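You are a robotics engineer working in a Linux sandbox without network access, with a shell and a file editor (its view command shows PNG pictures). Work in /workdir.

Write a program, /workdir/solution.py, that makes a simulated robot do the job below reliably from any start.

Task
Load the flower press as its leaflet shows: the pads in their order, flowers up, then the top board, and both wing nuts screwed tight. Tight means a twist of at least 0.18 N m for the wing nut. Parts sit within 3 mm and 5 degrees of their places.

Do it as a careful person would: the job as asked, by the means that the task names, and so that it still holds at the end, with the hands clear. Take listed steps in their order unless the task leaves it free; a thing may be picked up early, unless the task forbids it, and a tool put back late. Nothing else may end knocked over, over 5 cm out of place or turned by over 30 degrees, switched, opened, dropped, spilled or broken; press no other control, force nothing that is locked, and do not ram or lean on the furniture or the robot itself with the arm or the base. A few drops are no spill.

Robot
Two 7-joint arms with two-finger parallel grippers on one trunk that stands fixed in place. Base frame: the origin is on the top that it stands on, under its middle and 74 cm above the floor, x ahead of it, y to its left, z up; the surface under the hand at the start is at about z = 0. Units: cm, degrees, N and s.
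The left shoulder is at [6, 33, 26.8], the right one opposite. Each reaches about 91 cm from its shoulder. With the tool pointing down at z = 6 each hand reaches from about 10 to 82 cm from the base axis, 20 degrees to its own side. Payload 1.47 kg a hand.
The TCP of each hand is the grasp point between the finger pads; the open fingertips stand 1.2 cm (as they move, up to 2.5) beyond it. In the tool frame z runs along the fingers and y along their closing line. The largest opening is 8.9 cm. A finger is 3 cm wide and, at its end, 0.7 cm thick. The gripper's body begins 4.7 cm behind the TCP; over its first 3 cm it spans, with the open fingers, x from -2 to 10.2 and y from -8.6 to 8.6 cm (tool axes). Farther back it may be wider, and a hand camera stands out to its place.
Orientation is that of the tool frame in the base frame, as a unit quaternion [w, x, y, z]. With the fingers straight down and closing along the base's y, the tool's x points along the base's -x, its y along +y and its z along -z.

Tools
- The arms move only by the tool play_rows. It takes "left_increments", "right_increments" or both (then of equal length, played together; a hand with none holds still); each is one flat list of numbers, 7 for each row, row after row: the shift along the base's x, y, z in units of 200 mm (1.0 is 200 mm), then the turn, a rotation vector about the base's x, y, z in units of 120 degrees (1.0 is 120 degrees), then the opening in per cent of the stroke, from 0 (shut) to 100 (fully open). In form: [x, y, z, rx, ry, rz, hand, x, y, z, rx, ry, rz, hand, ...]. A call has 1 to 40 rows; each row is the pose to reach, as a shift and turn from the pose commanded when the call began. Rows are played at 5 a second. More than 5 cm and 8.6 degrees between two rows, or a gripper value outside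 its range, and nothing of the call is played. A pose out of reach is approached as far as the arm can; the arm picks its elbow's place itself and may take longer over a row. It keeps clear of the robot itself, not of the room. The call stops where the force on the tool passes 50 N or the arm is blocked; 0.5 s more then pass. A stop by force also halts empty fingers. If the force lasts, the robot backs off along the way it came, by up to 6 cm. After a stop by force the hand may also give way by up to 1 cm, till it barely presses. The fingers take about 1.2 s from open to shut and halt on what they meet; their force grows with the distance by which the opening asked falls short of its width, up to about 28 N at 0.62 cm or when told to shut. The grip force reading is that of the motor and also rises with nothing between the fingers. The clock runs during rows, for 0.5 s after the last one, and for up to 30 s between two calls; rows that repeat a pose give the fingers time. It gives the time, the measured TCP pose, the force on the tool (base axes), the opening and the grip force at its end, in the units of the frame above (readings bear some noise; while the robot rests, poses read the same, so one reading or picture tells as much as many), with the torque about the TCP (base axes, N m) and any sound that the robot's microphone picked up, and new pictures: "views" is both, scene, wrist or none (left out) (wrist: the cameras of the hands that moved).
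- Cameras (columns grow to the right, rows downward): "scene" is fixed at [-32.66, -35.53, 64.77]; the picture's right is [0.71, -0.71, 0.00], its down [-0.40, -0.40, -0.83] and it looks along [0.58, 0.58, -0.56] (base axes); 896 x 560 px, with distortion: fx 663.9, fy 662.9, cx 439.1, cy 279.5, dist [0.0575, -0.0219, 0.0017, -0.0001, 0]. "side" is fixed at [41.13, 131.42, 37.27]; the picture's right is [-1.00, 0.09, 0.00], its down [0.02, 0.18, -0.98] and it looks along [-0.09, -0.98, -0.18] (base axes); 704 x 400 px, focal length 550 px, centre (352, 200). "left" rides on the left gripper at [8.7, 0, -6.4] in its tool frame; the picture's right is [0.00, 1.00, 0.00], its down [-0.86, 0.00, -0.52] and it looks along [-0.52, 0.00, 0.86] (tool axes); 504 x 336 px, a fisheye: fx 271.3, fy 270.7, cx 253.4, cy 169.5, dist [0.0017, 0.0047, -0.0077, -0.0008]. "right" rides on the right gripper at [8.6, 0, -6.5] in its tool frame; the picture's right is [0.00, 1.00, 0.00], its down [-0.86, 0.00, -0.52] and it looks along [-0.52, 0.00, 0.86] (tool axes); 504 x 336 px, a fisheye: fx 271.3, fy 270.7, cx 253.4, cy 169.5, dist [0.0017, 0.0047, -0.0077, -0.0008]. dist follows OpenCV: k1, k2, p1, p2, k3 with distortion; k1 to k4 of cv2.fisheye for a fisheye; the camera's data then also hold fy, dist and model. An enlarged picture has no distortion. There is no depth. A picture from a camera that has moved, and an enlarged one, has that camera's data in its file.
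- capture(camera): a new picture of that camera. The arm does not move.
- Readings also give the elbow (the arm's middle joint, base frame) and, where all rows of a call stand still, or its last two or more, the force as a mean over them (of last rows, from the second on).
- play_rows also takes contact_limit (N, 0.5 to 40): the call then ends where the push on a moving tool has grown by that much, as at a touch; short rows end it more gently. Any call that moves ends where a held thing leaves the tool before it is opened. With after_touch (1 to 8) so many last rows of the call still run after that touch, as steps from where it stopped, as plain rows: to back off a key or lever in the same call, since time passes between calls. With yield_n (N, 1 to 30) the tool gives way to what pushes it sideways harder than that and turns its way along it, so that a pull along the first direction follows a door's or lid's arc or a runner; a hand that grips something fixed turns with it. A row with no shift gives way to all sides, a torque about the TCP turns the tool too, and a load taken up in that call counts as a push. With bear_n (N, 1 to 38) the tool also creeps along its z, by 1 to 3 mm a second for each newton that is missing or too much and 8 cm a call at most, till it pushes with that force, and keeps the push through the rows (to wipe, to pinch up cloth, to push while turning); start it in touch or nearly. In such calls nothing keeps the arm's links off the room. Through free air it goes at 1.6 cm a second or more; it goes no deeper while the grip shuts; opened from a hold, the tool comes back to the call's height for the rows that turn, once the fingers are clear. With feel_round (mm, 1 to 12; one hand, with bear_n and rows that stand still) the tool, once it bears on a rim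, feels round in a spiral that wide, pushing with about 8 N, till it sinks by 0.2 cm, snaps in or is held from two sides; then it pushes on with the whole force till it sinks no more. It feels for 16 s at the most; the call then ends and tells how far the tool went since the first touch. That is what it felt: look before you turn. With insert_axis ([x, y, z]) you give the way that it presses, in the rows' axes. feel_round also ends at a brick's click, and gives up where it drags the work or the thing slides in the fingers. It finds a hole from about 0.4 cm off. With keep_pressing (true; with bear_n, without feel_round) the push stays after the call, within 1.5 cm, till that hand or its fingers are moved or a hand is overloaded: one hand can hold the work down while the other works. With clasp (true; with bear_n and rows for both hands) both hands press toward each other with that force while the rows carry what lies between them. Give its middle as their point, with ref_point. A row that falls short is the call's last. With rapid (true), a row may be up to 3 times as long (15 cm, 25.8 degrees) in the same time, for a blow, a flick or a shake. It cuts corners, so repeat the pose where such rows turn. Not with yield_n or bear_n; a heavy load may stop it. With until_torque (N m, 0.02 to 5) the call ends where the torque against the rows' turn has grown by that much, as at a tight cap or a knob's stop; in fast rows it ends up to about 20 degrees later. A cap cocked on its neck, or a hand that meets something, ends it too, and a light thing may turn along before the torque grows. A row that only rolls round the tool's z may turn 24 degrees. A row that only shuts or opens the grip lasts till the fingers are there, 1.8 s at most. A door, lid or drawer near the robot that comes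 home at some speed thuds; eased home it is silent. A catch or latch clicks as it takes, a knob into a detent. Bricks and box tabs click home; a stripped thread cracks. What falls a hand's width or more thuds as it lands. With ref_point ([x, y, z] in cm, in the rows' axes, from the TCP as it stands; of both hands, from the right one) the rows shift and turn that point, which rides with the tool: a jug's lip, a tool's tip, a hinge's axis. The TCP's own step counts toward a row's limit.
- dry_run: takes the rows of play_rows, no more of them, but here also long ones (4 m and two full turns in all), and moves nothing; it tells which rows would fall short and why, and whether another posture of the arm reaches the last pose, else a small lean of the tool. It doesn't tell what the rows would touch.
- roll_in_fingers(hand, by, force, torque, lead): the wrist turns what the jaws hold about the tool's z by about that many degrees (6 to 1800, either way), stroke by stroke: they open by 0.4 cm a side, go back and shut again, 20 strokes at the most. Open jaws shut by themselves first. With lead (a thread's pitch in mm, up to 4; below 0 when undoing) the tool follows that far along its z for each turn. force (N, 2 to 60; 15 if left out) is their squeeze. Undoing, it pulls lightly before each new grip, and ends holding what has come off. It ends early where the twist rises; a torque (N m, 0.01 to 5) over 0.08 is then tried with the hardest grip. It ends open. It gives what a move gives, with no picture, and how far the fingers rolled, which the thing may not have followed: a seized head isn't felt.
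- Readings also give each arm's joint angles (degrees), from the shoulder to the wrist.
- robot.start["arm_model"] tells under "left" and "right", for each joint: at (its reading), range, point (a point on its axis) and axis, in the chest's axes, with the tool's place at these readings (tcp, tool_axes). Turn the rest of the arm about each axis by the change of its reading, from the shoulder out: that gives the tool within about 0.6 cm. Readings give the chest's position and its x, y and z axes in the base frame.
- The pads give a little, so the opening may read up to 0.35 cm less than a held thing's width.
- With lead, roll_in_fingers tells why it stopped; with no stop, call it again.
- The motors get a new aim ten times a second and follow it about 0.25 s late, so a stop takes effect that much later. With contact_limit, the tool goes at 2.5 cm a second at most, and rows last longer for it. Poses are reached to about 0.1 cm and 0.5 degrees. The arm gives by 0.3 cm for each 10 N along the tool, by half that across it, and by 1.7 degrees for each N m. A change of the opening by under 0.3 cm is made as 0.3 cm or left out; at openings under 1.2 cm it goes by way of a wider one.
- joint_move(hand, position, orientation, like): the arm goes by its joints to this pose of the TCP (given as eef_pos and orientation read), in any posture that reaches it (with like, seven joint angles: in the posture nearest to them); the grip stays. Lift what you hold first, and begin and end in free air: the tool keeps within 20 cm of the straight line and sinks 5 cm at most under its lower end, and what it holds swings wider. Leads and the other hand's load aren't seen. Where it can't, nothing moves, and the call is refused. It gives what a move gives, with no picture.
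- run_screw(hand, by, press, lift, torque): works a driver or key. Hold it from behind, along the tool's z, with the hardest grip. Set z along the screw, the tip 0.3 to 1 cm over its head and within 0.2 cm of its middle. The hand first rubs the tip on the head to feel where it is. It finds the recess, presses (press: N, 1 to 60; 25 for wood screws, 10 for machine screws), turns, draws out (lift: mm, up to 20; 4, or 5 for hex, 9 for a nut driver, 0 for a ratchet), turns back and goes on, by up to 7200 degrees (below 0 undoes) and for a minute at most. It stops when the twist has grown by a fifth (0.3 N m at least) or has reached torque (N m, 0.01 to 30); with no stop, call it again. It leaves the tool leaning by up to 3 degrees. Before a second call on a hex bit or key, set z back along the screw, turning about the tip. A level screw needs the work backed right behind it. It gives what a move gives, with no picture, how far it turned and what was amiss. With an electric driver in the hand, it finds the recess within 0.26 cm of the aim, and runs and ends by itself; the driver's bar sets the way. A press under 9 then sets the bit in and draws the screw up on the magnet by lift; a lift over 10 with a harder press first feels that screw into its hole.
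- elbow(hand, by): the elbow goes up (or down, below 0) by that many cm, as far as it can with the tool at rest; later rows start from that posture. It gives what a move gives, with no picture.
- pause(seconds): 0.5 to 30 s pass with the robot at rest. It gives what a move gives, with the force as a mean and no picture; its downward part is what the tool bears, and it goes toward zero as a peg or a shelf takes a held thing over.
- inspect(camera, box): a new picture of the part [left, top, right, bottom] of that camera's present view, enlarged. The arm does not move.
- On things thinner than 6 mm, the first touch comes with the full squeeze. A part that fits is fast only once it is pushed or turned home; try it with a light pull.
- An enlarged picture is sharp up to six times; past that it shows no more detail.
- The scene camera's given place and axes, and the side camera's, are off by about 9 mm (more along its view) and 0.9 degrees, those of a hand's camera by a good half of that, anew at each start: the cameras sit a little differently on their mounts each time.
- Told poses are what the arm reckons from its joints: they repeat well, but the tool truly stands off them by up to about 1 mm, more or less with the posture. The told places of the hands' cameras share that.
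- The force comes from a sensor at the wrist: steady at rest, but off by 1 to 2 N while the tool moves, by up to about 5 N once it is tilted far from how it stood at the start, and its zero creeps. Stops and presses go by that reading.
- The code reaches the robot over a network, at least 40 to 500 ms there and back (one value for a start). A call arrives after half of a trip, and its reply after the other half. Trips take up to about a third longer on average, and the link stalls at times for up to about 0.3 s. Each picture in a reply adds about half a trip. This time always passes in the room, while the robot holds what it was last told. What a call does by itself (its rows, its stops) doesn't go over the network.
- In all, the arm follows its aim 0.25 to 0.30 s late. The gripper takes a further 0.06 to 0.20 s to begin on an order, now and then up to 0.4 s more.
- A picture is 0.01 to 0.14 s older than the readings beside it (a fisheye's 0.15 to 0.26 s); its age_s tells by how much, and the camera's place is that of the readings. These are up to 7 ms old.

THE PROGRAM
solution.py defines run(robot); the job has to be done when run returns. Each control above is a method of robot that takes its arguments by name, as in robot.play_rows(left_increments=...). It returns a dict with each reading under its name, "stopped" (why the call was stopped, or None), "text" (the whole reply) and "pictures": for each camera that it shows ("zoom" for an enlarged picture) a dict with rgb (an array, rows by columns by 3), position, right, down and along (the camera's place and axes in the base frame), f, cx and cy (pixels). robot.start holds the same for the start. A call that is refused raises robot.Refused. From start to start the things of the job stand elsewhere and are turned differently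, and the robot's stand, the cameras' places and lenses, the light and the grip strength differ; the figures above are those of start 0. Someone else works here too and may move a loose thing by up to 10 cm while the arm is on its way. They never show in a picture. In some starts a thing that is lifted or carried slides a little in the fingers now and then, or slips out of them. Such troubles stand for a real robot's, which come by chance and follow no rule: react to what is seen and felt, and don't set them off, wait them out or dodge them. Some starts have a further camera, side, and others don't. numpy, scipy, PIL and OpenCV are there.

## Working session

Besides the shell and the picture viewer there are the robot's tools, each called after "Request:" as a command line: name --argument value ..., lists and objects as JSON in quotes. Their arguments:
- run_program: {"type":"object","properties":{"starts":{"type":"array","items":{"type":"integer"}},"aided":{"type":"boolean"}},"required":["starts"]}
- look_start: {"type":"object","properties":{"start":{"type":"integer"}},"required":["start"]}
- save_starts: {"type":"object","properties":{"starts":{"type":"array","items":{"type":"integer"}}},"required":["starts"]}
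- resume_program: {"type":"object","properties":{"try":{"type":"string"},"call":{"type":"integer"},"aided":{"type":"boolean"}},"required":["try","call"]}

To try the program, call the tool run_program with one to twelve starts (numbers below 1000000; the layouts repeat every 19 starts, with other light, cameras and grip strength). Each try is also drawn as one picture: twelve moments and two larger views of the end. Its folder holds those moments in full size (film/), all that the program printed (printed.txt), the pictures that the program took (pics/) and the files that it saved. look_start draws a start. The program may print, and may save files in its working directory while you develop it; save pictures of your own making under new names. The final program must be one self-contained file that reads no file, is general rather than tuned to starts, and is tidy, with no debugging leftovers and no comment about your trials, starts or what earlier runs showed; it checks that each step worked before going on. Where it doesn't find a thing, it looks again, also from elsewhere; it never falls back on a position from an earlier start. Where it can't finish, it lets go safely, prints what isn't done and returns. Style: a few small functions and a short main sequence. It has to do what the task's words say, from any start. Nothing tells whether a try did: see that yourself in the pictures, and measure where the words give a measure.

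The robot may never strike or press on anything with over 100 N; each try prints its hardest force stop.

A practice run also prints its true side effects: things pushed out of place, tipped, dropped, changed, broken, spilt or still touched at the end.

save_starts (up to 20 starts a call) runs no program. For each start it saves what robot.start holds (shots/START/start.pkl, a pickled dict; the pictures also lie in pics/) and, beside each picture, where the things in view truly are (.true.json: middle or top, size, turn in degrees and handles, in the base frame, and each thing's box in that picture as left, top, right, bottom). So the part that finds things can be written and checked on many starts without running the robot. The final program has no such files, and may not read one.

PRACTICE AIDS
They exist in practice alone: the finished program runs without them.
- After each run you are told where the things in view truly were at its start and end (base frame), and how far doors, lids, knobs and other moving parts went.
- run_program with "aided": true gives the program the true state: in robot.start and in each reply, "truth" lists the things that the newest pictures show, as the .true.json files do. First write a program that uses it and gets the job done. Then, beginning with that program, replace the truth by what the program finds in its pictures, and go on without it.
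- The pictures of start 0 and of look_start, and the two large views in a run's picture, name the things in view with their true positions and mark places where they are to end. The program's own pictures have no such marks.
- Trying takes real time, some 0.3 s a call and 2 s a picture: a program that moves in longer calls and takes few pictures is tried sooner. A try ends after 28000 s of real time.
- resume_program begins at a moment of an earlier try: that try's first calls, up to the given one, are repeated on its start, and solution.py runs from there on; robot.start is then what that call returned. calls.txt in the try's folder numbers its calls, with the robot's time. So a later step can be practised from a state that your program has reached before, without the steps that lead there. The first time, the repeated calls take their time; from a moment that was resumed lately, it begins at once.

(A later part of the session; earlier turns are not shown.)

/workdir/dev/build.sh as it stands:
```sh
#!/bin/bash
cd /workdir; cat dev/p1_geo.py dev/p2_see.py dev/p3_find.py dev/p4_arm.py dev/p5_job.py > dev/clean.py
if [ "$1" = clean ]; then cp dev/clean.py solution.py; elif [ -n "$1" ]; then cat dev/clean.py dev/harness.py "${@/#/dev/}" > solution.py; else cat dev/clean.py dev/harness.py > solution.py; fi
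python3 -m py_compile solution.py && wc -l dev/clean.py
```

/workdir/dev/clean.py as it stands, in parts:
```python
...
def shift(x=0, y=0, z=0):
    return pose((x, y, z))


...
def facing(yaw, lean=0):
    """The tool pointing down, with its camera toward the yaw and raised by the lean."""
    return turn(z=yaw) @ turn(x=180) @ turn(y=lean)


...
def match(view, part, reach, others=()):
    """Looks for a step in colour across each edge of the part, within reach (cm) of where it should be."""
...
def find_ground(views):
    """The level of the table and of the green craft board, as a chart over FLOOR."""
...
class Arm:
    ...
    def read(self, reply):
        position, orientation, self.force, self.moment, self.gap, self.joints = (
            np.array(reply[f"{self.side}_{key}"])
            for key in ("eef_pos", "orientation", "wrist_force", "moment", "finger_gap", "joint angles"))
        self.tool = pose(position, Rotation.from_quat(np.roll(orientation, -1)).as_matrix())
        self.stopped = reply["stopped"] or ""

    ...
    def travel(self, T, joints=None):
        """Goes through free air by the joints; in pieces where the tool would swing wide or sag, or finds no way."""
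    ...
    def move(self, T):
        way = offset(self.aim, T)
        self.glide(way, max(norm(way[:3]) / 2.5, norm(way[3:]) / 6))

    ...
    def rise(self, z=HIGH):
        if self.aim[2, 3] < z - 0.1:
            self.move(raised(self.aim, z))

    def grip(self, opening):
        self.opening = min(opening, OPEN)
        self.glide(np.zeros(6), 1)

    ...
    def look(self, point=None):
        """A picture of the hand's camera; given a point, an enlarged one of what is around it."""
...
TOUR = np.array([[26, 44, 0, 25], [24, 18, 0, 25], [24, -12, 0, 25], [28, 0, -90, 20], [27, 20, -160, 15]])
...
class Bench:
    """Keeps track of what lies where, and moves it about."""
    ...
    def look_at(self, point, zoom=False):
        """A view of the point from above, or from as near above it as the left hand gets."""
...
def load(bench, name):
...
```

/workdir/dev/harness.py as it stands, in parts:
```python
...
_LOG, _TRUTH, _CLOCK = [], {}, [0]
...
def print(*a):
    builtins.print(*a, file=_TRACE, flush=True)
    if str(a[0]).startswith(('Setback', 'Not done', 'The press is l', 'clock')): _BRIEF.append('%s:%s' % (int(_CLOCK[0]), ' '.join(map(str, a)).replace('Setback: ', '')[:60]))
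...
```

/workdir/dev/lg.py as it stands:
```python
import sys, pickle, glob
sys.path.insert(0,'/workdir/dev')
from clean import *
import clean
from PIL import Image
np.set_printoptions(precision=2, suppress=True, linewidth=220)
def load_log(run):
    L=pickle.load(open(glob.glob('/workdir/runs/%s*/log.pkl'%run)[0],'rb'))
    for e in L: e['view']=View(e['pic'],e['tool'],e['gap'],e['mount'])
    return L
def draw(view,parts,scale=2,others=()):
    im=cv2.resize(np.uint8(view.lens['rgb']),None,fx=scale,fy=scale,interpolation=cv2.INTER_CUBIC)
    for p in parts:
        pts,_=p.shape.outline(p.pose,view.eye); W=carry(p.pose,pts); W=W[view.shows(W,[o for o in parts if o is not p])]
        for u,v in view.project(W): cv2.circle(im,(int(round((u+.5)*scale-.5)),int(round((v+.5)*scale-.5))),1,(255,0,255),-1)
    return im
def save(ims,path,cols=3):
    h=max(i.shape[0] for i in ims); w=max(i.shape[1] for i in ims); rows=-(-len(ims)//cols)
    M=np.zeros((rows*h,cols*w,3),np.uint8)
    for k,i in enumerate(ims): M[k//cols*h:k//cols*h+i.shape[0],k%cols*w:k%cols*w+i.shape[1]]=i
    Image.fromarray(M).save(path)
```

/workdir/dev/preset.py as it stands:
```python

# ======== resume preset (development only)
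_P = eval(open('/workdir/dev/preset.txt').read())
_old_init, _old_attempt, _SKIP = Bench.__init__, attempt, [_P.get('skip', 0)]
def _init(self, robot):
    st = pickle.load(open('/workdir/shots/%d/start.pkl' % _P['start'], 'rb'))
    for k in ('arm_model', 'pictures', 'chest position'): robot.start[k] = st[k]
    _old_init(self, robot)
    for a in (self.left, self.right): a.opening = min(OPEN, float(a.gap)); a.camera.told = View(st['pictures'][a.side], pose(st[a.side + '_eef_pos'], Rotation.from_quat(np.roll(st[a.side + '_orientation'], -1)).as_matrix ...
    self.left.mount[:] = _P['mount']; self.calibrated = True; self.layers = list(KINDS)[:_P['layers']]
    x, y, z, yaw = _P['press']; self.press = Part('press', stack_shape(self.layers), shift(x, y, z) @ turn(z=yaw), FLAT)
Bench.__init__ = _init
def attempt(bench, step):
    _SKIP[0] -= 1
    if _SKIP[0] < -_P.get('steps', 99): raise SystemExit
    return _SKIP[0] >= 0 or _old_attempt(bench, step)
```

View /workdir/v/a.png

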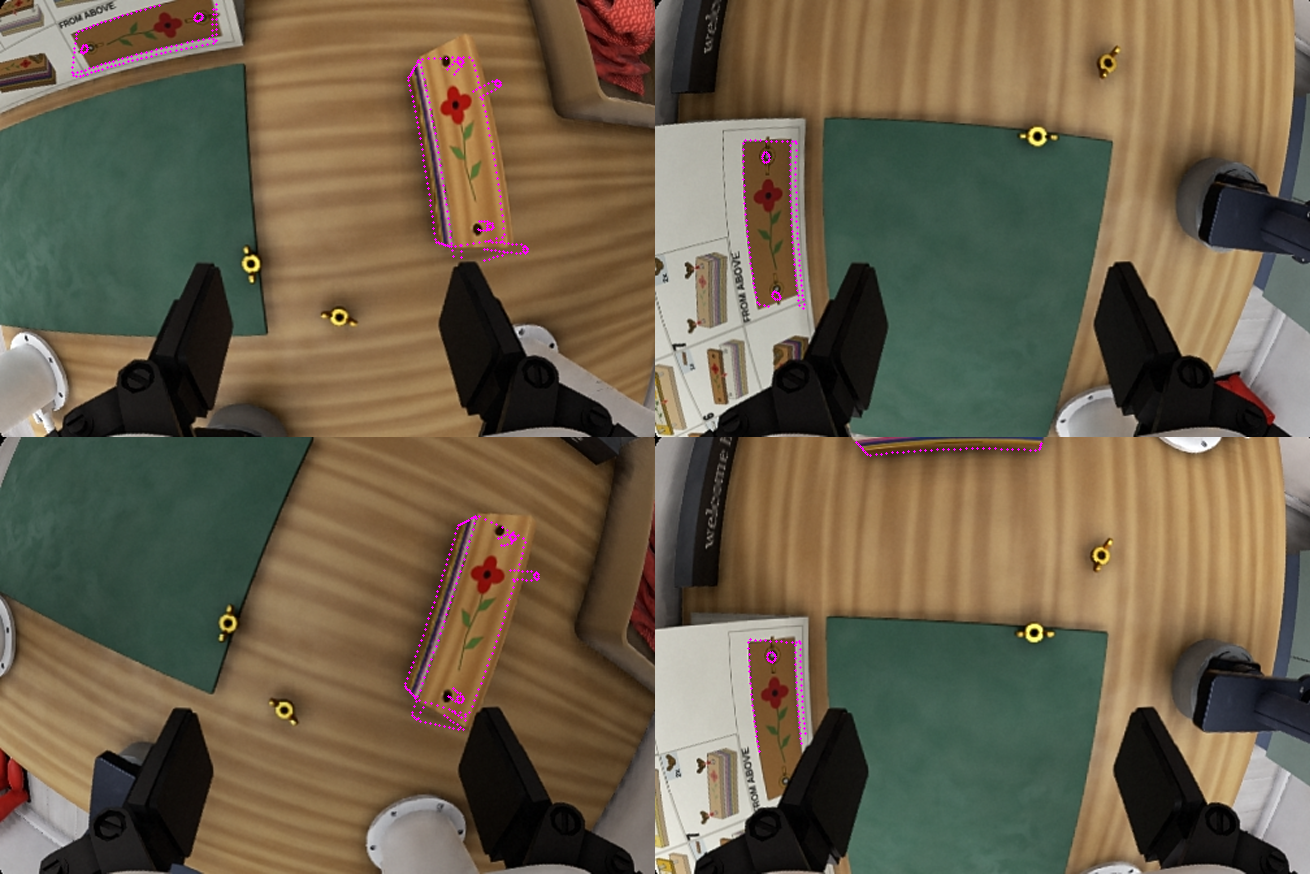

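```bash
cd /workdir/dev; cat > drop.py <<'E'

# ======== drop a held slab near the press and log the views (development only)
def _run(robot):
    b = Bench(robot); a = b.left; a.opening = 4.6
    P = b.press.pose; side = np.sign((inv(P) @ a.tool)[1, 3])
    a.move(shift(*(P[:3, 1] * side * (_P['dy'] - 8.5) + P[:3, 0] * _P.get('dx', 0))) @ a.aim)
    a.grip(7.5); a.rise(); b.known = False
    if _P.get('go'):
        name = ORDER[len(b.layers) - 1]
        print('Not done: ', _old_attempt(b, partial(load, name=name))); return
    views = []
    for x, y, yaw, lean in TOUR:
        a.travel(shift(x, y, 26) @ facing(yaw, lean)); views.append(a.look())
    b.ground = find_ground(views)
    b.look_at(P[:3, 3] + [0, 0, 10])
    t = _TRUTH[ORDER[len(b.layers) - 1]]; print('Not done:', t['centre'], t['yaw'], t['tilt'])
E
cd ..; grep -n "pic.*thread_slab" runs/019_start57/trace.txt | head -5; grep "thread_slab \[" runs/019_start57/trace.txt | cut -c1-160; python3 - <<'E'
import pickle,re
for r in ('019_start57','019_start60'):
    L=pickle.load(open('runs/%s/log.pkl'%r,'rb')); print(r, [round(float(v),4) for v in L[-1]['mount']])
    calls=[l.split() for l in open('runs/%s/calls.txt'%r) if re.match(r'\d+ ',l)]
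    for e in L:
        if 'thread_slab' in e['tag']: print(e['clock'], [c[0] for c in calls if c[3]=='capture' and abs(float(c[1])-e['clock'])<0.8])
print([t for t in L[40]['truth'] if t['name']=='top board'])
E
```

```text
95:   . 146.5 pic 16 look<thread_slab<load
118:   . 181.7 pic 19 look<thread_slab<load
141:   . 214.7 pic 22 look<thread_slab<load
164:   . 249.2 pic 25 look<thread_slab<load
187:   . 281.2 pic 28 look<thread_slab<load
   . 145.3 l travel<thread_slab [ 35.45 -18.99  11.59] yaw -61 lean 0 F [0.  0.2 0.3] Mz 0.00 gap 5.61 J [60 31  1 94 -1 55  0]  
   . 148.3 l move<thread_slab [ 27.98 -23.11  11.58] yaw -61 lean 0 F [ 0.5  0.3 -0.1] Mz 0.01 gap 5.61 J [66 32  3 92 -2 56  9]  
   . 149.2 l move<lower_onto<thread_slab [ 28.07 -23.06  10.82] yaw -61 lean 0 F [ 0.5 -0.1  0.7] Mz 0.01 gap 5.61 J [66 32  3 93 -2 55  9]  
   . 154.0 l feel<lower_onto<thread_slab [ 28.11 -23.21   3.93] yaw -61 lean 0 F [0.  0.1 0.8] Mz 0.00 gap 5.61 J [66 39  3 95 -3 46  9] row 19 (left hand): the
154.0 thread_slab [0.1s] True grip [ 0.13 -0.01  2.28  0.28 -0.15 -0.09] press press [ 27.96 -23.05   4.  ] y-61 t0 F err [0.06 0.05 0.  ] y-0.3 t0
   . 178.6 l travel<travel<thread_slab [34.59  8.12 11.57] yaw -30 lean 1 F [ 0.1  0.  -0.2] Mz 0.00 gap 5.61 J [ 40  -7   1 145   0  42  11]  
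   . 180.5 l travel<travel<thread_slab [ 35.46 -19.07  11.58] yaw -61 lean 0 F [0.  0.4 0.4] Mz 0.00 gap 5.61 J [59 31  2 94 -2 56  0]  
   . 183.5 l move<thread_slab [ 28.03 -23.08  11.53] yaw -61 lean 0 F [ 0.1  0.1 -0.2] Mz 0.00 gap 5.61 J [66 32  4 92 -3 56  9]  
   . 184.4 l move<lower_onto<thread_slab [ 28.03 -23.12  10.73] yaw -61 lean 0 F [-0.2  0.1  0.1] Mz 0.00 gap 5.61 J [65 33  4 92 -3 56  9]  
   . 188.6 l feel<lower_onto<thread_slab [ 28.03 -23.18   4.81] yaw -61 lean 0 F [0.1 0.4 0.9] Mz 0.02 gap 5.61 J [65 38  4 94 -3 48  9] row 16 (left hand): the
188.6 thread_slab [0.1s] True grip [0.06 0.   2.25 0.01 0.18 0.08] press press [ 27.98 -23.06   4.  ] y-61 t0 F err [0.08 0.04 0.  ] y-0.3 t0
   . 211.9 l travel<travel<thread_slab [34.61 -0.74 11.57] yaw -31 lean 0 F [ 0.1  0.3 -0.1] Mz 0.00 gap 5.61 J [ 39   4  10 132  -1  44  20]  
   . 213.6 l travel<travel<thread_slab [ 35.56 -18.96  11.54] yaw -61 lean 0 F [ 0.  -0.1 -0.2] Mz 0.00 gap 5.61 J [59 31  1 93 -1 56  0]  
   . 216.6 l move<thread_slab [ 28.06 -23.06  11.53] yaw -61 lean 0 F [0.4 0.1 0.4] Mz 0.00 gap 5.61 J [66 32  3 92 -2 56  8]  
   . 218.3 l move<lower_onto<thread_slab [ 27.96 -23.16  10.78] yaw -61 lean 0 F [ 0.1  0.2 -0.1] Mz 0.00 gap 5.61 J [66 32  4 92 -2 55  9]  
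   . 222.0 l feel<lower_onto<thread_slab [ 27.97 -23.22   5.68] yaw -61 lean 0 F [0.1 0.3 1.5] Mz 0.01 gap 5.61 J [66 37  4 94 -3 49  9] row 14 (left hand): the
222.0 thread_slab [0.2s] True grip [ 0.05  0.02  2.19 -0.22 -0.03 -0.08] press press [ 27.93 -23.11   4.  ] y-61 t0 F err [ 0.03 -0.01  0.  ] y-0.3 t0
   . 246.3 l travel<travel<thread_slab [34.58  3.82 11.57] yaw -30 lean 0 F [ 0.2 -0.1  0.3] Mz 0.01 gap 5.61 J [ 42  -2   4 139   1  42  14]  
   . 248.1 l travel<travel<thread_slab [ 35.4  -18.96  11.59] yaw -61 lean 0 F [ 0.1 -0.2  0.3] Mz 0.00 gap 5.61 J [60 31  1 94 -1 56  0]  
   . 251.8 l move<thread_slab [ 27.92 -23.19  11.58] yaw -61 lean 0 F [ 0.1 -0.2  0. ] Mz 0.00 gap 5.61 J [66 32  4 92 -2 56  9]  
   . 252.8 l move<lower_onto<thread_slab [ 27.86 -23.16  10.72] yaw -61 lean 0 F [ 0.3 -0.2  0.1] Mz 0.01 gap 5.61 J [66 32  4 92 -2 55  9]  
   . 254.3 l feel<lower_onto<thread_slab [ 27.95 -23.21  10.01] yaw -61 lean 0 F [ 0.2 -0.2  0.2] Mz 0.01 gap 5.61 J [66 33  4 93 -2 54  9] row 5 (left hand): t
   . 255.2 l move<lower_onto<thread_slab [ 28.   -23.07  10.82] yaw -61 lean 0 F [ 0.4 -0.2  0. ] Mz 0.01 gap 5.61 J [65 32  4 93 -2 55  9]  
   . 258.6 l feel<lower_onto<thread_slab [ 28.09 -23.12   6.63] yaw -61 lean 0 F [0.2 0.  0.9] Mz 0.05 gap 5.61 J [65 36  4 94 -3 50  9] row 12 (left hand): the
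258.6 thread_slab [0.2s] True grip [ 0.02  0.02  2.28 -0.09  0.17  0.14] press press [ 27.87 -23.14   4.  ] y-61 t0 F err [-0.03 -0.04  0.  ] y-0.0 t0
   . 280.1 l travel<thread_slab [ 35.53 -19.08  11.54] yaw -61 lean 0 F [ 0.4  0.1 -0.7] Mz 0.00 gap 5.61 J [59 31  2 94 -1 55  0]  
   . 283.0 l move<thread_slab [ 28.08 -23.13  11.57] yaw -61 lean 0 F [ 0.2  0.  -0.5] Mz 0.00 gap 5.61 J [66 32  4 92 -3 56 10]  
   . 283.9 l move<lower_onto<thread_slab [ 27.98 -23.13  10.85] yaw -61 lean 0 F [-0.1 -0.3 -0.7] Mz 0.01 gap 5.61 J [66 33  4 92 -3 56 10]  
   . 286.9 l feel<lower_onto<thread_slab [ 28.03 -23.18   7.52] yaw -61 lean 0 F [0.1 0.  0.9] Mz 0.01 gap 5.61 J [66 36  4 93 -3 52 10] row 10 (left hand): the
286.9 thread_slab [0.1s] True grip [-0.   -0.05  2.27  0.4   0.35 -0.01] press press [ 28.05 -23.1    4.  ] y-61 t0 F err [ 0.15 -0.    0.  ] y0.0 t0
019_start57 [-0.5007, 0.1883, -0.5082, -0.0043, 0.2348, -0.0444]
146.5 ['81']
181.7 ['102']
214.7 ['123']
249.2 ['144']
281.2 ['165']
019_start60 [-0.7031, -0.1865, -0.5844, -0.0931, 0.1654, -0.0187]
145.4 ['82']
182.1 ['104']
216.7 ['125']
320.7 ['185']
357.1 ['206']
[{'name': 'top board', 'centre': [31.9, -23.7, 7.9], 'size': [18.0, 5.6, 1.2], 'yaw': 5.0, 'tilt': 58, 'foot_top_z': [5.2, 10.6]}]
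```

Request:
save_starts --starts '[57,60]'

```text
shots/57: start.pkl, pics/000_scene.true.json, pics/000_right.true.json, pics/000_left.true.json, pics/000_side.true.json
shots/60: start.pkl, pics/000_scene.true.json, pics/000_right.true.json, pics/000_left.true.json, pics/000_side.true.json
```

```bash
cd /workdir/dev; python3 - <<'E'
s=open('preset.py').read()
s=s.replace("_P = eval(open('/workdir/dev/preset.txt').read())\n_old_init, _old_attempt, _SKIP = Bench.__init__, attempt, [_P.get('skip', 0)]\ndef _init(self, robot):\n",
"_P = {}\n_old_init, _old_attempt, _SKIP = Bench.__init__, attempt, [0]\ndef _init(self, robot):\n    lines = open('/workdir/dev/preset.txt').read().strip().split('\\n'); _P.update(eval(lines[0])); _SKIP[0] = _P.get('skip', 0); print(lines[0])\n    open('/workdir/dev/preset.txt', 'w').write('\\n'.join(lines[1:] or lines))\n")
open('preset.py','w').write(s)
m=[-0.5007, 0.1883, -0.5082, -0.0043, 0.2348, -0.0444]
rows=[dict(start=57,layers=1,press=(27.96,-23.05,0,-61),mount=m,dy=d) for d in (0.7,2,3.5,5)]+[dict(start=57,layers=5,press=(28.0,-23.1,0,-61),mount=m,dy=d) for d in (0.7,2,3.5,5)]
open('preset.txt','w').write('\n'.join(map(repr,rows)))
E
./build.sh preset.py drop.py
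```

```text
1189 dev/clean.py
```

Request:
resume_program --try "019_start57" --call 81 --aided true

```text
start 57: the program ran to its end; ended at 185 s after 27 calls; force stops 0; side effects: none; picture: runs/021_start57/film.png
truly, at the start (base frame, cm): press base middle [18.3, 18.9, 4.8], turned -90.0 degrees; buttercup pad middle [33.7, 8.4, 1.3], turned 0.0 degrees; cornflower pad middle [33.7, 35.4, 1.3], turned 0.0 degrees; dog rose pad middle [33.7, 17.4, 1.3], turned 0.0 degrees; plain pad middle [33.7, 26.4, 1.3], turned 0.0 degrees; top board middle [38.3, -7.7, 1.2], turned -84.0 degrees; wing nut middle [14.6, -11.6, 1.1], turned -155.0 degrees; wing nut middle [22.1, -3.1, 1.9], turned 19.0 degrees; leaflet middle [55.4, 17.9, 13.3], turned -90.0 degrees; craft board middle [28.8, 17.8, 0.4], turned -90.0 degrees; welcome sign middle [61.7, -21.4, 2.5], turned -90.0 degrees
truly, at the end (base frame, cm): 
184:Not done: [28.6, -22.6, 9.7] -61.0 0 | 184:clock 184.7 cpu 1
```

```bash
cd /workdir; cut -c1-220 runs/021_start57/trace.txt; cd dev; python3 - <<'E'
from lg import *
L=load_log('021_start57')
for e in L: print([(t['name'],t['centre'],t['tilt']) for t in e['truth'] if 'butter' in t['name']])
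save([draw(e['view'],[],1) for e in L],'/workdir/v/a.png',3)
E
```

```text
{'start': 57, 'layers': 1, 'press': (27.96, -23.05, 0, -61), 'mount': [-0.5007, 0.1883, -0.5082, -0.0043, 0.2348, -0.0444], 'dy': 0.7}
   . 148.4 l move<<module> [ 28.69 -22.71  11.57] yaw -61 lean 0 F [0.  0.1 0.2] Mz 0.01 gap 5.61 J [66 32  3 92 -2 56  8]  
   . 150.5 l grip<<module> [ 28.58 -22.71  11.55] yaw -61 lean 0 F [0.1 0.1 0.6] Mz 0.00 gap 7.56 J [66 32  3 93 -2 56  8]  
   . 151.4 l move<rise [ 28.62 -22.7   13.89] yaw -61 lean 0 F [ 0.  -0.2  0.3] Mz -0.01 gap 7.56 J [65 30  3 91 -2 59  8]  
   . 153.2 l travel<travel<travel [27.96 -5.96 16.92] yaw -45 lean 6 F [0.3 0.1 0.5] Mz 0.00 gap 7.56 J [ 60  -4   0 133  -1  45  16]  
   . 154.8 l travel<travel<travel [27.29 10.69 19.9 ] yaw -29 lean 11 F [-0.1  0.1  0.5] Mz 0.00 gap 7.56 J [ 47 -40  -1 160   0  50  17]  
   . 156.5 l travel<travel<travel [26.67 27.36 22.96] yaw -13 lean 17 F [0.  0.2 0.2] Mz 0.00 gap 7.56 J [  8 -77   0 170   7  71  -6]  
   . 158.5 l travel<travel<travel [26.01 43.98 26.03] yaw 0 lean 25 F [-0.2  0.3  0.3] Mz -0.01 gap 7.56 J [-47 -76   1 167  20  72 -50]  
   . 159.6 pic 0 look<<module><_run_code
   . 161.9 l travel<travel [25.03 31.01 26.07] yaw 0 lean 14 F [0.1 0.4 0.5] Mz -0.01 gap 7.56 J [  8 -79   0 164  -2  81   9]  
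   . 163.9 l travel<travel [23.97 17.97 25.99] yaw -0 lean 25 F [0.  0.4 0.2] Mz -0.02 gap 7.56 J [ 58 -69   2 164 -20  72  62]  
   . 165.0 pic 1 look<<module><_run_code
   . 167.0 l travel<travel [23.97  2.91 25.99] yaw 0 lean 24 F [0.1 0.6 0.3] Mz -0.03 gap 7.56 J [ 69 -32   3 145 -25  61  83]  
   . 168.7 l travel<travel [ 23.97 -12.06  25.99] yaw -0 lean 25 F [0.  0.2 0.4] Mz -0.01 gap 7.56 J [ 75  -2   3 118 -28  62  91]  
   . 169.8 pic 2 look<<module><_run_code
   . 173.7 l travel<<module> [28.03  0.   25.96] yaw 270 lean 20 F [0.2 0.1 0.3] Mz 0.00 gap 7.56 J [ 51 -27   0 143  16  50 -48]  
   . 174.8 pic 3 look<<module><_run_code
   . 177.7 l travel<<module> [27.01 20.04 25.98] yaw 200 lean 15 F [-0.1  0.   0.5] Mz 0.00 gap 7.56 J [  21  -37    1  143   10   85 -140]  
   . 178.9 pic 4 look<<module><_run_code
   . 181.8 l travel<travel<look_at [27.09 -2.47 23.94] yaw 223 lean 8 F [0.3 0.6 0.2] Mz 0.01 gap 7.56 J [ 54  -8   2 123   7  70 -84]  
   . 183.6 l travel<travel<look_at [ 27.14 -24.92  22.01] yaw 245 lean 0 F [ 0.2 -0.1  0.1] Mz 0.00 gap 7.56 J [ 68  30   2  78  -1  72 -44]  
   . 184.7 pic 5 look<look_at<<module>
Not done: [28.6, -22.6, 9.7] -61.0 0
clock 184.7 cpu 1
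[]
[]
[]
[]
[]
[]
```

View /workdir/v/a.png

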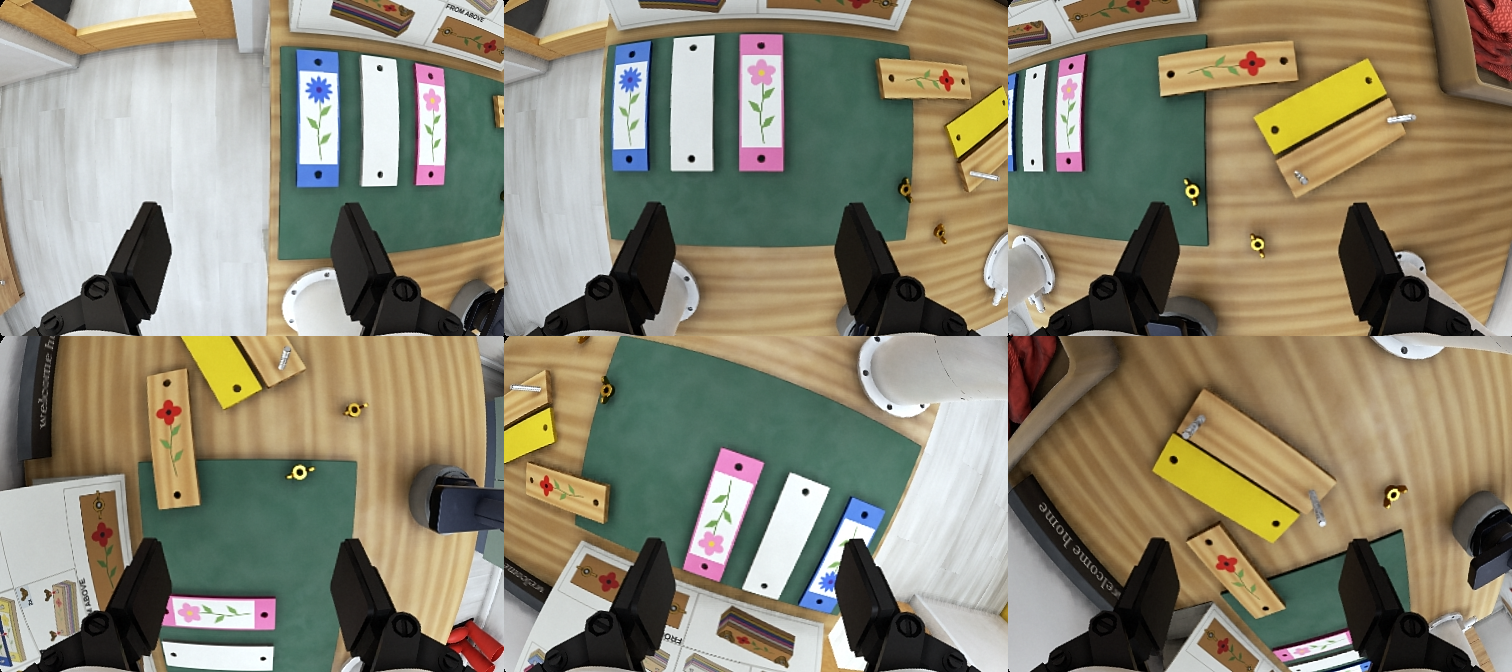

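Request:
resume_program --try "019_start57" --call 81 --aided true

```text
start 57: the program ran to its end; ended at 184 s after 27 calls; force stops 0; side effects: none; picture: runs/022_start57/film.png
truly, at the start (base frame, cm): press base middle [18.3, 18.9, 4.8], turned -90.0 degrees; buttercup pad middle [33.7, 8.4, 1.3], turned 0.0 degrees; cornflower pad middle [33.7, 35.4, 1.3], turned 0.0 degrees; dog rose pad middle [33.7, 17.4, 1.3], turned 0.0 degrees; plain pad middle [33.7, 26.4, 1.3], turned 0.0 degrees; top board middle [38.3, -7.7, 1.2], turned -84.0 degrees; wing nut middle [14.6, -11.6, 1.1], turned -155.0 degrees; wing nut middle [22.1, -3.1, 1.9], turned 19.0 degrees; leaflet middle [55.4, 17.9, 13.3], turned -90.0 degrees; craft board middle [28.8, 17.8, 0.4], turned -90.0 degrees; welcome sign middle [61.7, -21.4, 2.5], turned -90.0 degrees
truly, at the end (base frame, cm): 
184:Not done: [29.7, -22.0, 9.7] -61.0 0 | 184:clock 184.1 cpu 1
```

Request:
resume_program --try "019_start57" --call 81 --aided true

```text
start 57: the program ran to its end; ended at 185 s after 27 calls; force stops 0; side effects: none; picture: runs/023_start57/film.png
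truly, at the start (base frame, cm): press base middle [18.3, 18.9, 4.8], turned -90.0 degrees; buttercup pad middle [33.7, 8.4, 1.3], turned 0.0 degrees; cornflower pad middle [33.7, 35.4, 1.3], turned 0.0 degrees; dog rose pad middle [33.7, 17.4, 1.3], turned 0.0 degrees; plain pad middle [33.7, 26.4, 1.3], turned 0.0 degrees; top board middle [38.3, -7.7, 1.2], turned -84.0 degrees; wing nut middle [14.6, -11.6, 1.1], turned -155.0 degrees; wing nut middle [22.1, -3.1, 1.9], turned 19.0 degrees; leaflet middle [55.4, 17.9, 13.3], turned -90.0 degrees; craft board middle [28.8, 17.8, 0.4], turned -90.0 degrees; welcome sign middle [61.7, -21.4, 2.5], turned -90.0 degrees
truly, at the end (base frame, cm): press base middle [27.9, -23.1, 4.0], turned -61.0 degrees; buttercup pad middle [32.3, -20.8, 1.5], turned -68.0 degrees; cornflower pad middle [33.7, 35.4, 1.3], turned 0.0 degrees; dog rose pad middle [33.7, 17.4, 1.3], turned 0.0 degrees; plain pad middle [33.7, 26.4, 1.3], turned 0.0 degrees; top board middle [38.3, -7.6, 1.2], turned -84.0 degrees; wing nut middle [14.6, -11.6, 1.1], turned -155.0 degrees; wing nut middle [22.1, -3.1, 1.9], turned 19.0 degrees; welcome sign middle [61.7, -21.4, 2.5], turned -90.0 degrees; ironing basket middle [51.7, -51.1, 4.5], turned 0.0 degrees
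184:Not done: [32.3, -20.8, 1.5] -68.0 15 | 184:clock 184.2 cpu 1
```

Request:
resume_program --try "019_start57" --call 81 --aided true

```text
start 57: the program ran to its end; ended at 186 s after 27 calls; force stops 0; side effects: none; picture: runs/024_start57/film.png
truly, at the start (base frame, cm): press base middle [18.3, 18.9, 4.8], turned -90.0 degrees; buttercup pad middle [33.7, 8.4, 1.3], turned 0.0 degrees; cornflower pad middle [33.7, 35.4, 1.3], turned 0.0 degrees; dog rose pad middle [33.7, 17.4, 1.3], turned 0.0 degrees; plain pad middle [33.7, 26.4, 1.3], turned 0.0 degrees; top board middle [38.3, -7.7, 1.2], turned -84.0 degrees; wing nut middle [14.6, -11.6, 1.1], turned -155.0 degrees; wing nut middle [22.1, -3.1, 1.9], turned 19.0 degrees; leaflet middle [55.4, 17.9, 13.3], turned -90.0 degrees; craft board middle [28.8, 17.8, 0.4], turned -90.0 degrees; welcome sign middle [61.7, -21.4, 2.5], turned -90.0 degrees
truly, at the end (base frame, cm): press base middle [27.9, -23.1, 4.0], turned -61.0 degrees; buttercup pad middle [32.3, -20.7, 1.4], turned -61.0 degrees; cornflower pad middle [33.7, 35.4, 1.3], turned 0.0 degrees; dog rose pad middle [33.7, 17.4, 1.3], turned 0.0 degrees; plain pad middle [33.7, 26.4, 1.3], turned 0.0 degrees; top board middle [38.3, -7.6, 1.2], turned -84.0 degrees; wing nut middle [14.6, -11.6, 1.1], turned -155.0 degrees; wing nut middle [22.1, -3.1, 1.9], turned 19.0 degrees; welcome sign middle [61.7, -21.4, 2.5], turned -90.0 degrees; ironing basket middle [51.7, -51.1, 4.5], turned 0.0 degrees
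185:Not done: [32.3, -20.7, 1.4] -61.0 19 | 185:clock 185.8 cpu 1
```

Request:
resume_program --try "019_start57" --call 165 --aided true

```text
start 57: the program ran to its end; ended at 324 s after 27 calls; force stops 0; side effects: none; picture: runs/025_start57/film.png
truly, at the start (base frame, cm): press base middle [18.3, 18.9, 4.8], turned -90.0 degrees; buttercup pad middle [33.7, 8.4, 1.3], turned 0.0 degrees; cornflower pad middle [33.7, 35.4, 1.3], turned 0.0 degrees; dog rose pad middle [33.7, 17.4, 1.3], turned 0.0 degrees; plain pad middle [33.7, 26.4, 1.3], turned 0.0 degrees; top board middle [38.3, -7.7, 1.2], turned -84.0 degrees; wing nut middle [14.6, -11.6, 1.1], turned -155.0 degrees; wing nut middle [22.1, -3.1, 1.9], turned 19.0 degrees; leaflet middle [55.4, 17.9, 13.3], turned -90.0 degrees; craft board middle [28.8, 17.8, 0.4], turned -90.0 degrees; welcome sign middle [61.7, -21.4, 2.5], turned -90.0 degrees
truly, at the end (base frame, cm): press base middle [27.9, -23.1, 4.0], turned -61.0 degrees; buttercup pad middle [28.0, -23.2, 2.1], turned -61.0 degrees; cornflower pad middle [27.9, -23.2, 3.0], turned -61.0 degrees; dog rose pad middle [27.9, -23.1, 3.9], turned -61.0 degrees; plain pad middle [28.0, -23.0, 4.8], turned -61.0 degrees; top board middle [33.4, -20.7, 0.6], turned -64.0 degrees; wing nut middle [14.6, -11.6, 1.1], turned -155.0 degrees; wing nut middle [22.1, -3.1, 1.9], turned 19.0 degrees; welcome sign middle [61.7, -21.4, 2.5], turned -90.0 degrees; ironing basket middle [51.7, -51.1, 4.5], turned 0.0 degrees
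324:Not done: [33.4, -20.7, 0.6] -64.0 0 | 324:clock 324.1 cpu 1
```

Request:
resume_program --try "019_start57" --call 165 --aided true

```text
start 57: the program ran to its end; ended at 324 s after 27 calls; force stops 0; side effects: none; picture: runs/026_start57/film.png
truly, at the start (base frame, cm): press base middle [18.3, 18.9, 4.8], turned -90.0 degrees; buttercup pad middle [33.7, 8.4, 1.3], turned 0.0 degrees; cornflower pad middle [33.7, 35.4, 1.3], turned 0.0 degrees; dog rose pad middle [33.7, 17.4, 1.3], turned 0.0 degrees; plain pad middle [33.7, 26.4, 1.3], turned 0.0 degrees; top board middle [38.3, -7.7, 1.2], turned -84.0 degrees; wing nut middle [14.6, -11.6, 1.1], turned -155.0 degrees; wing nut middle [22.1, -3.1, 1.9], turned 19.0 degrees; leaflet middle [55.4, 17.9, 13.3], turned -90.0 degrees; craft board middle [28.8, 17.8, 0.4], turned -90.0 degrees; welcome sign middle [61.7, -21.4, 2.5], turned -90.0 degrees
truly, at the end (base frame, cm): 
324:Not done: [29.8, -22.1, 9.2] -61.0 0 | 324:clock 324.2 cpu 1
```

Request:
resume_program --try "019_start57" --call 165 --aided true

```text
start 57: the program ran to its end; ended at 324 s after 27 calls; force stops 0; side effects: none; picture: runs/027_start57/film.png
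truly, at the start (base frame, cm): press base middle [18.3, 18.9, 4.8], turned -90.0 degrees; buttercup pad middle [33.7, 8.4, 1.3], turned 0.0 degrees; cornflower pad middle [33.7, 35.4, 1.3], turned 0.0 degrees; dog rose pad middle [33.7, 17.4, 1.3], turned 0.0 degrees; plain pad middle [33.7, 26.4, 1.3], turned 0.0 degrees; top board middle [38.3, -7.7, 1.2], turned -84.0 degrees; wing nut middle [14.6, -11.6, 1.1], turned -155.0 degrees; wing nut middle [22.1, -3.1, 1.9], turned 19.0 degrees; leaflet middle [55.4, 17.9, 13.3], turned -90.0 degrees; craft board middle [28.8, 17.8, 0.4], turned -90.0 degrees; welcome sign middle [61.7, -21.4, 2.5], turned -90.0 degrees
truly, at the end (base frame, cm): press base middle [27.9, -23.1, 4.0], turned -61.0 degrees; buttercup pad middle [28.0, -23.2, 2.1], turned -61.0 degrees; cornflower pad middle [28.0, -23.2, 3.0], turned -61.0 degrees; dog rose pad middle [28.0, -23.1, 3.9], turned -61.0 degrees; plain pad middle [28.0, -23.2, 4.8], turned -61.0 degrees; top board middle [31.9, -20.5, 2.8], turned -64.0 degrees; wing nut middle [14.6, -11.6, 1.1], turned -155.0 degrees; wing nut middle [22.1, -3.1, 1.9], turned 19.0 degrees; welcome sign middle [61.7, -21.4, 2.5], turned -90.0 degrees; ironing basket middle [51.7, -51.1, 4.5], turned 0.0 degrees
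323:Not done: [31.9, -20.5, 2.8] -64.0 90 | 323:clock 323.5 cpu 1
```

Request:
resume_program --try "019_start57" --call 165 --aided true

```text
start 57: the program ran to its end; ended at 322 s after 27 calls; force stops 0; side effects: none; picture: runs/028_start57/film.png
truly, at the start (base frame, cm): press base middle [18.3, 18.9, 4.8], turned -90.0 degrees; buttercup pad middle [33.7, 8.4, 1.3], turned 0.0 degrees; cornflower pad middle [33.7, 35.4, 1.3], turned 0.0 degrees; dog rose pad middle [33.7, 17.4, 1.3], turned 0.0 degrees; plain pad middle [33.7, 26.4, 1.3], turned 0.0 degrees; top board middle [38.3, -7.7, 1.2], turned -84.0 degrees; wing nut middle [14.6, -11.6, 1.1], turned -155.0 degrees; wing nut middle [22.1, -3.1, 1.9], turned 19.0 degrees; leaflet middle [55.4, 17.9, 13.3], turned -90.0 degrees; craft board middle [28.8, 17.8, 0.4], turned -90.0 degrees; welcome sign middle [61.7, -21.4, 2.5], turned -90.0 degrees
truly, at the end (base frame, cm): press base middle [27.9, -23.1, 4.0], turned -61.0 degrees; buttercup pad middle [28.0, -23.2, 2.1], turned -61.0 degrees; cornflower pad middle [27.9, -23.2, 3.0], turned -61.0 degrees; dog rose pad middle [27.9, -23.1, 3.9], turned -61.0 degrees; plain pad middle [27.9, -23.1, 4.8], turned -62.0 degrees; top board middle [32.9, -19.5, 0.6], turned -62.0 degrees; wing nut middle [14.6, -11.6, 1.1], turned -155.0 degrees; wing nut middle [22.1, -3.1, 1.9], turned 19.0 degrees; welcome sign middle [61.7, -21.4, 2.5], turned -90.0 degrees; ironing basket middle [51.7, -51.1, 4.5], turned 0.0 degrees
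321:Not done: [32.9, -19.5, 0.6] -62.0 0 | 321:clock 321.7 cpu 1
```

```bash
cd /workdir/dev; python3 - <<'E'
from lg import *
ims=[]
for r in range(21,29):
    L=load_log('%03d_start57'%r); ims.append(draw(L[5]['view'],[],0.75))
save(ims,'/workdir/v/a.png',4)
E
```

```text
(no output)
```

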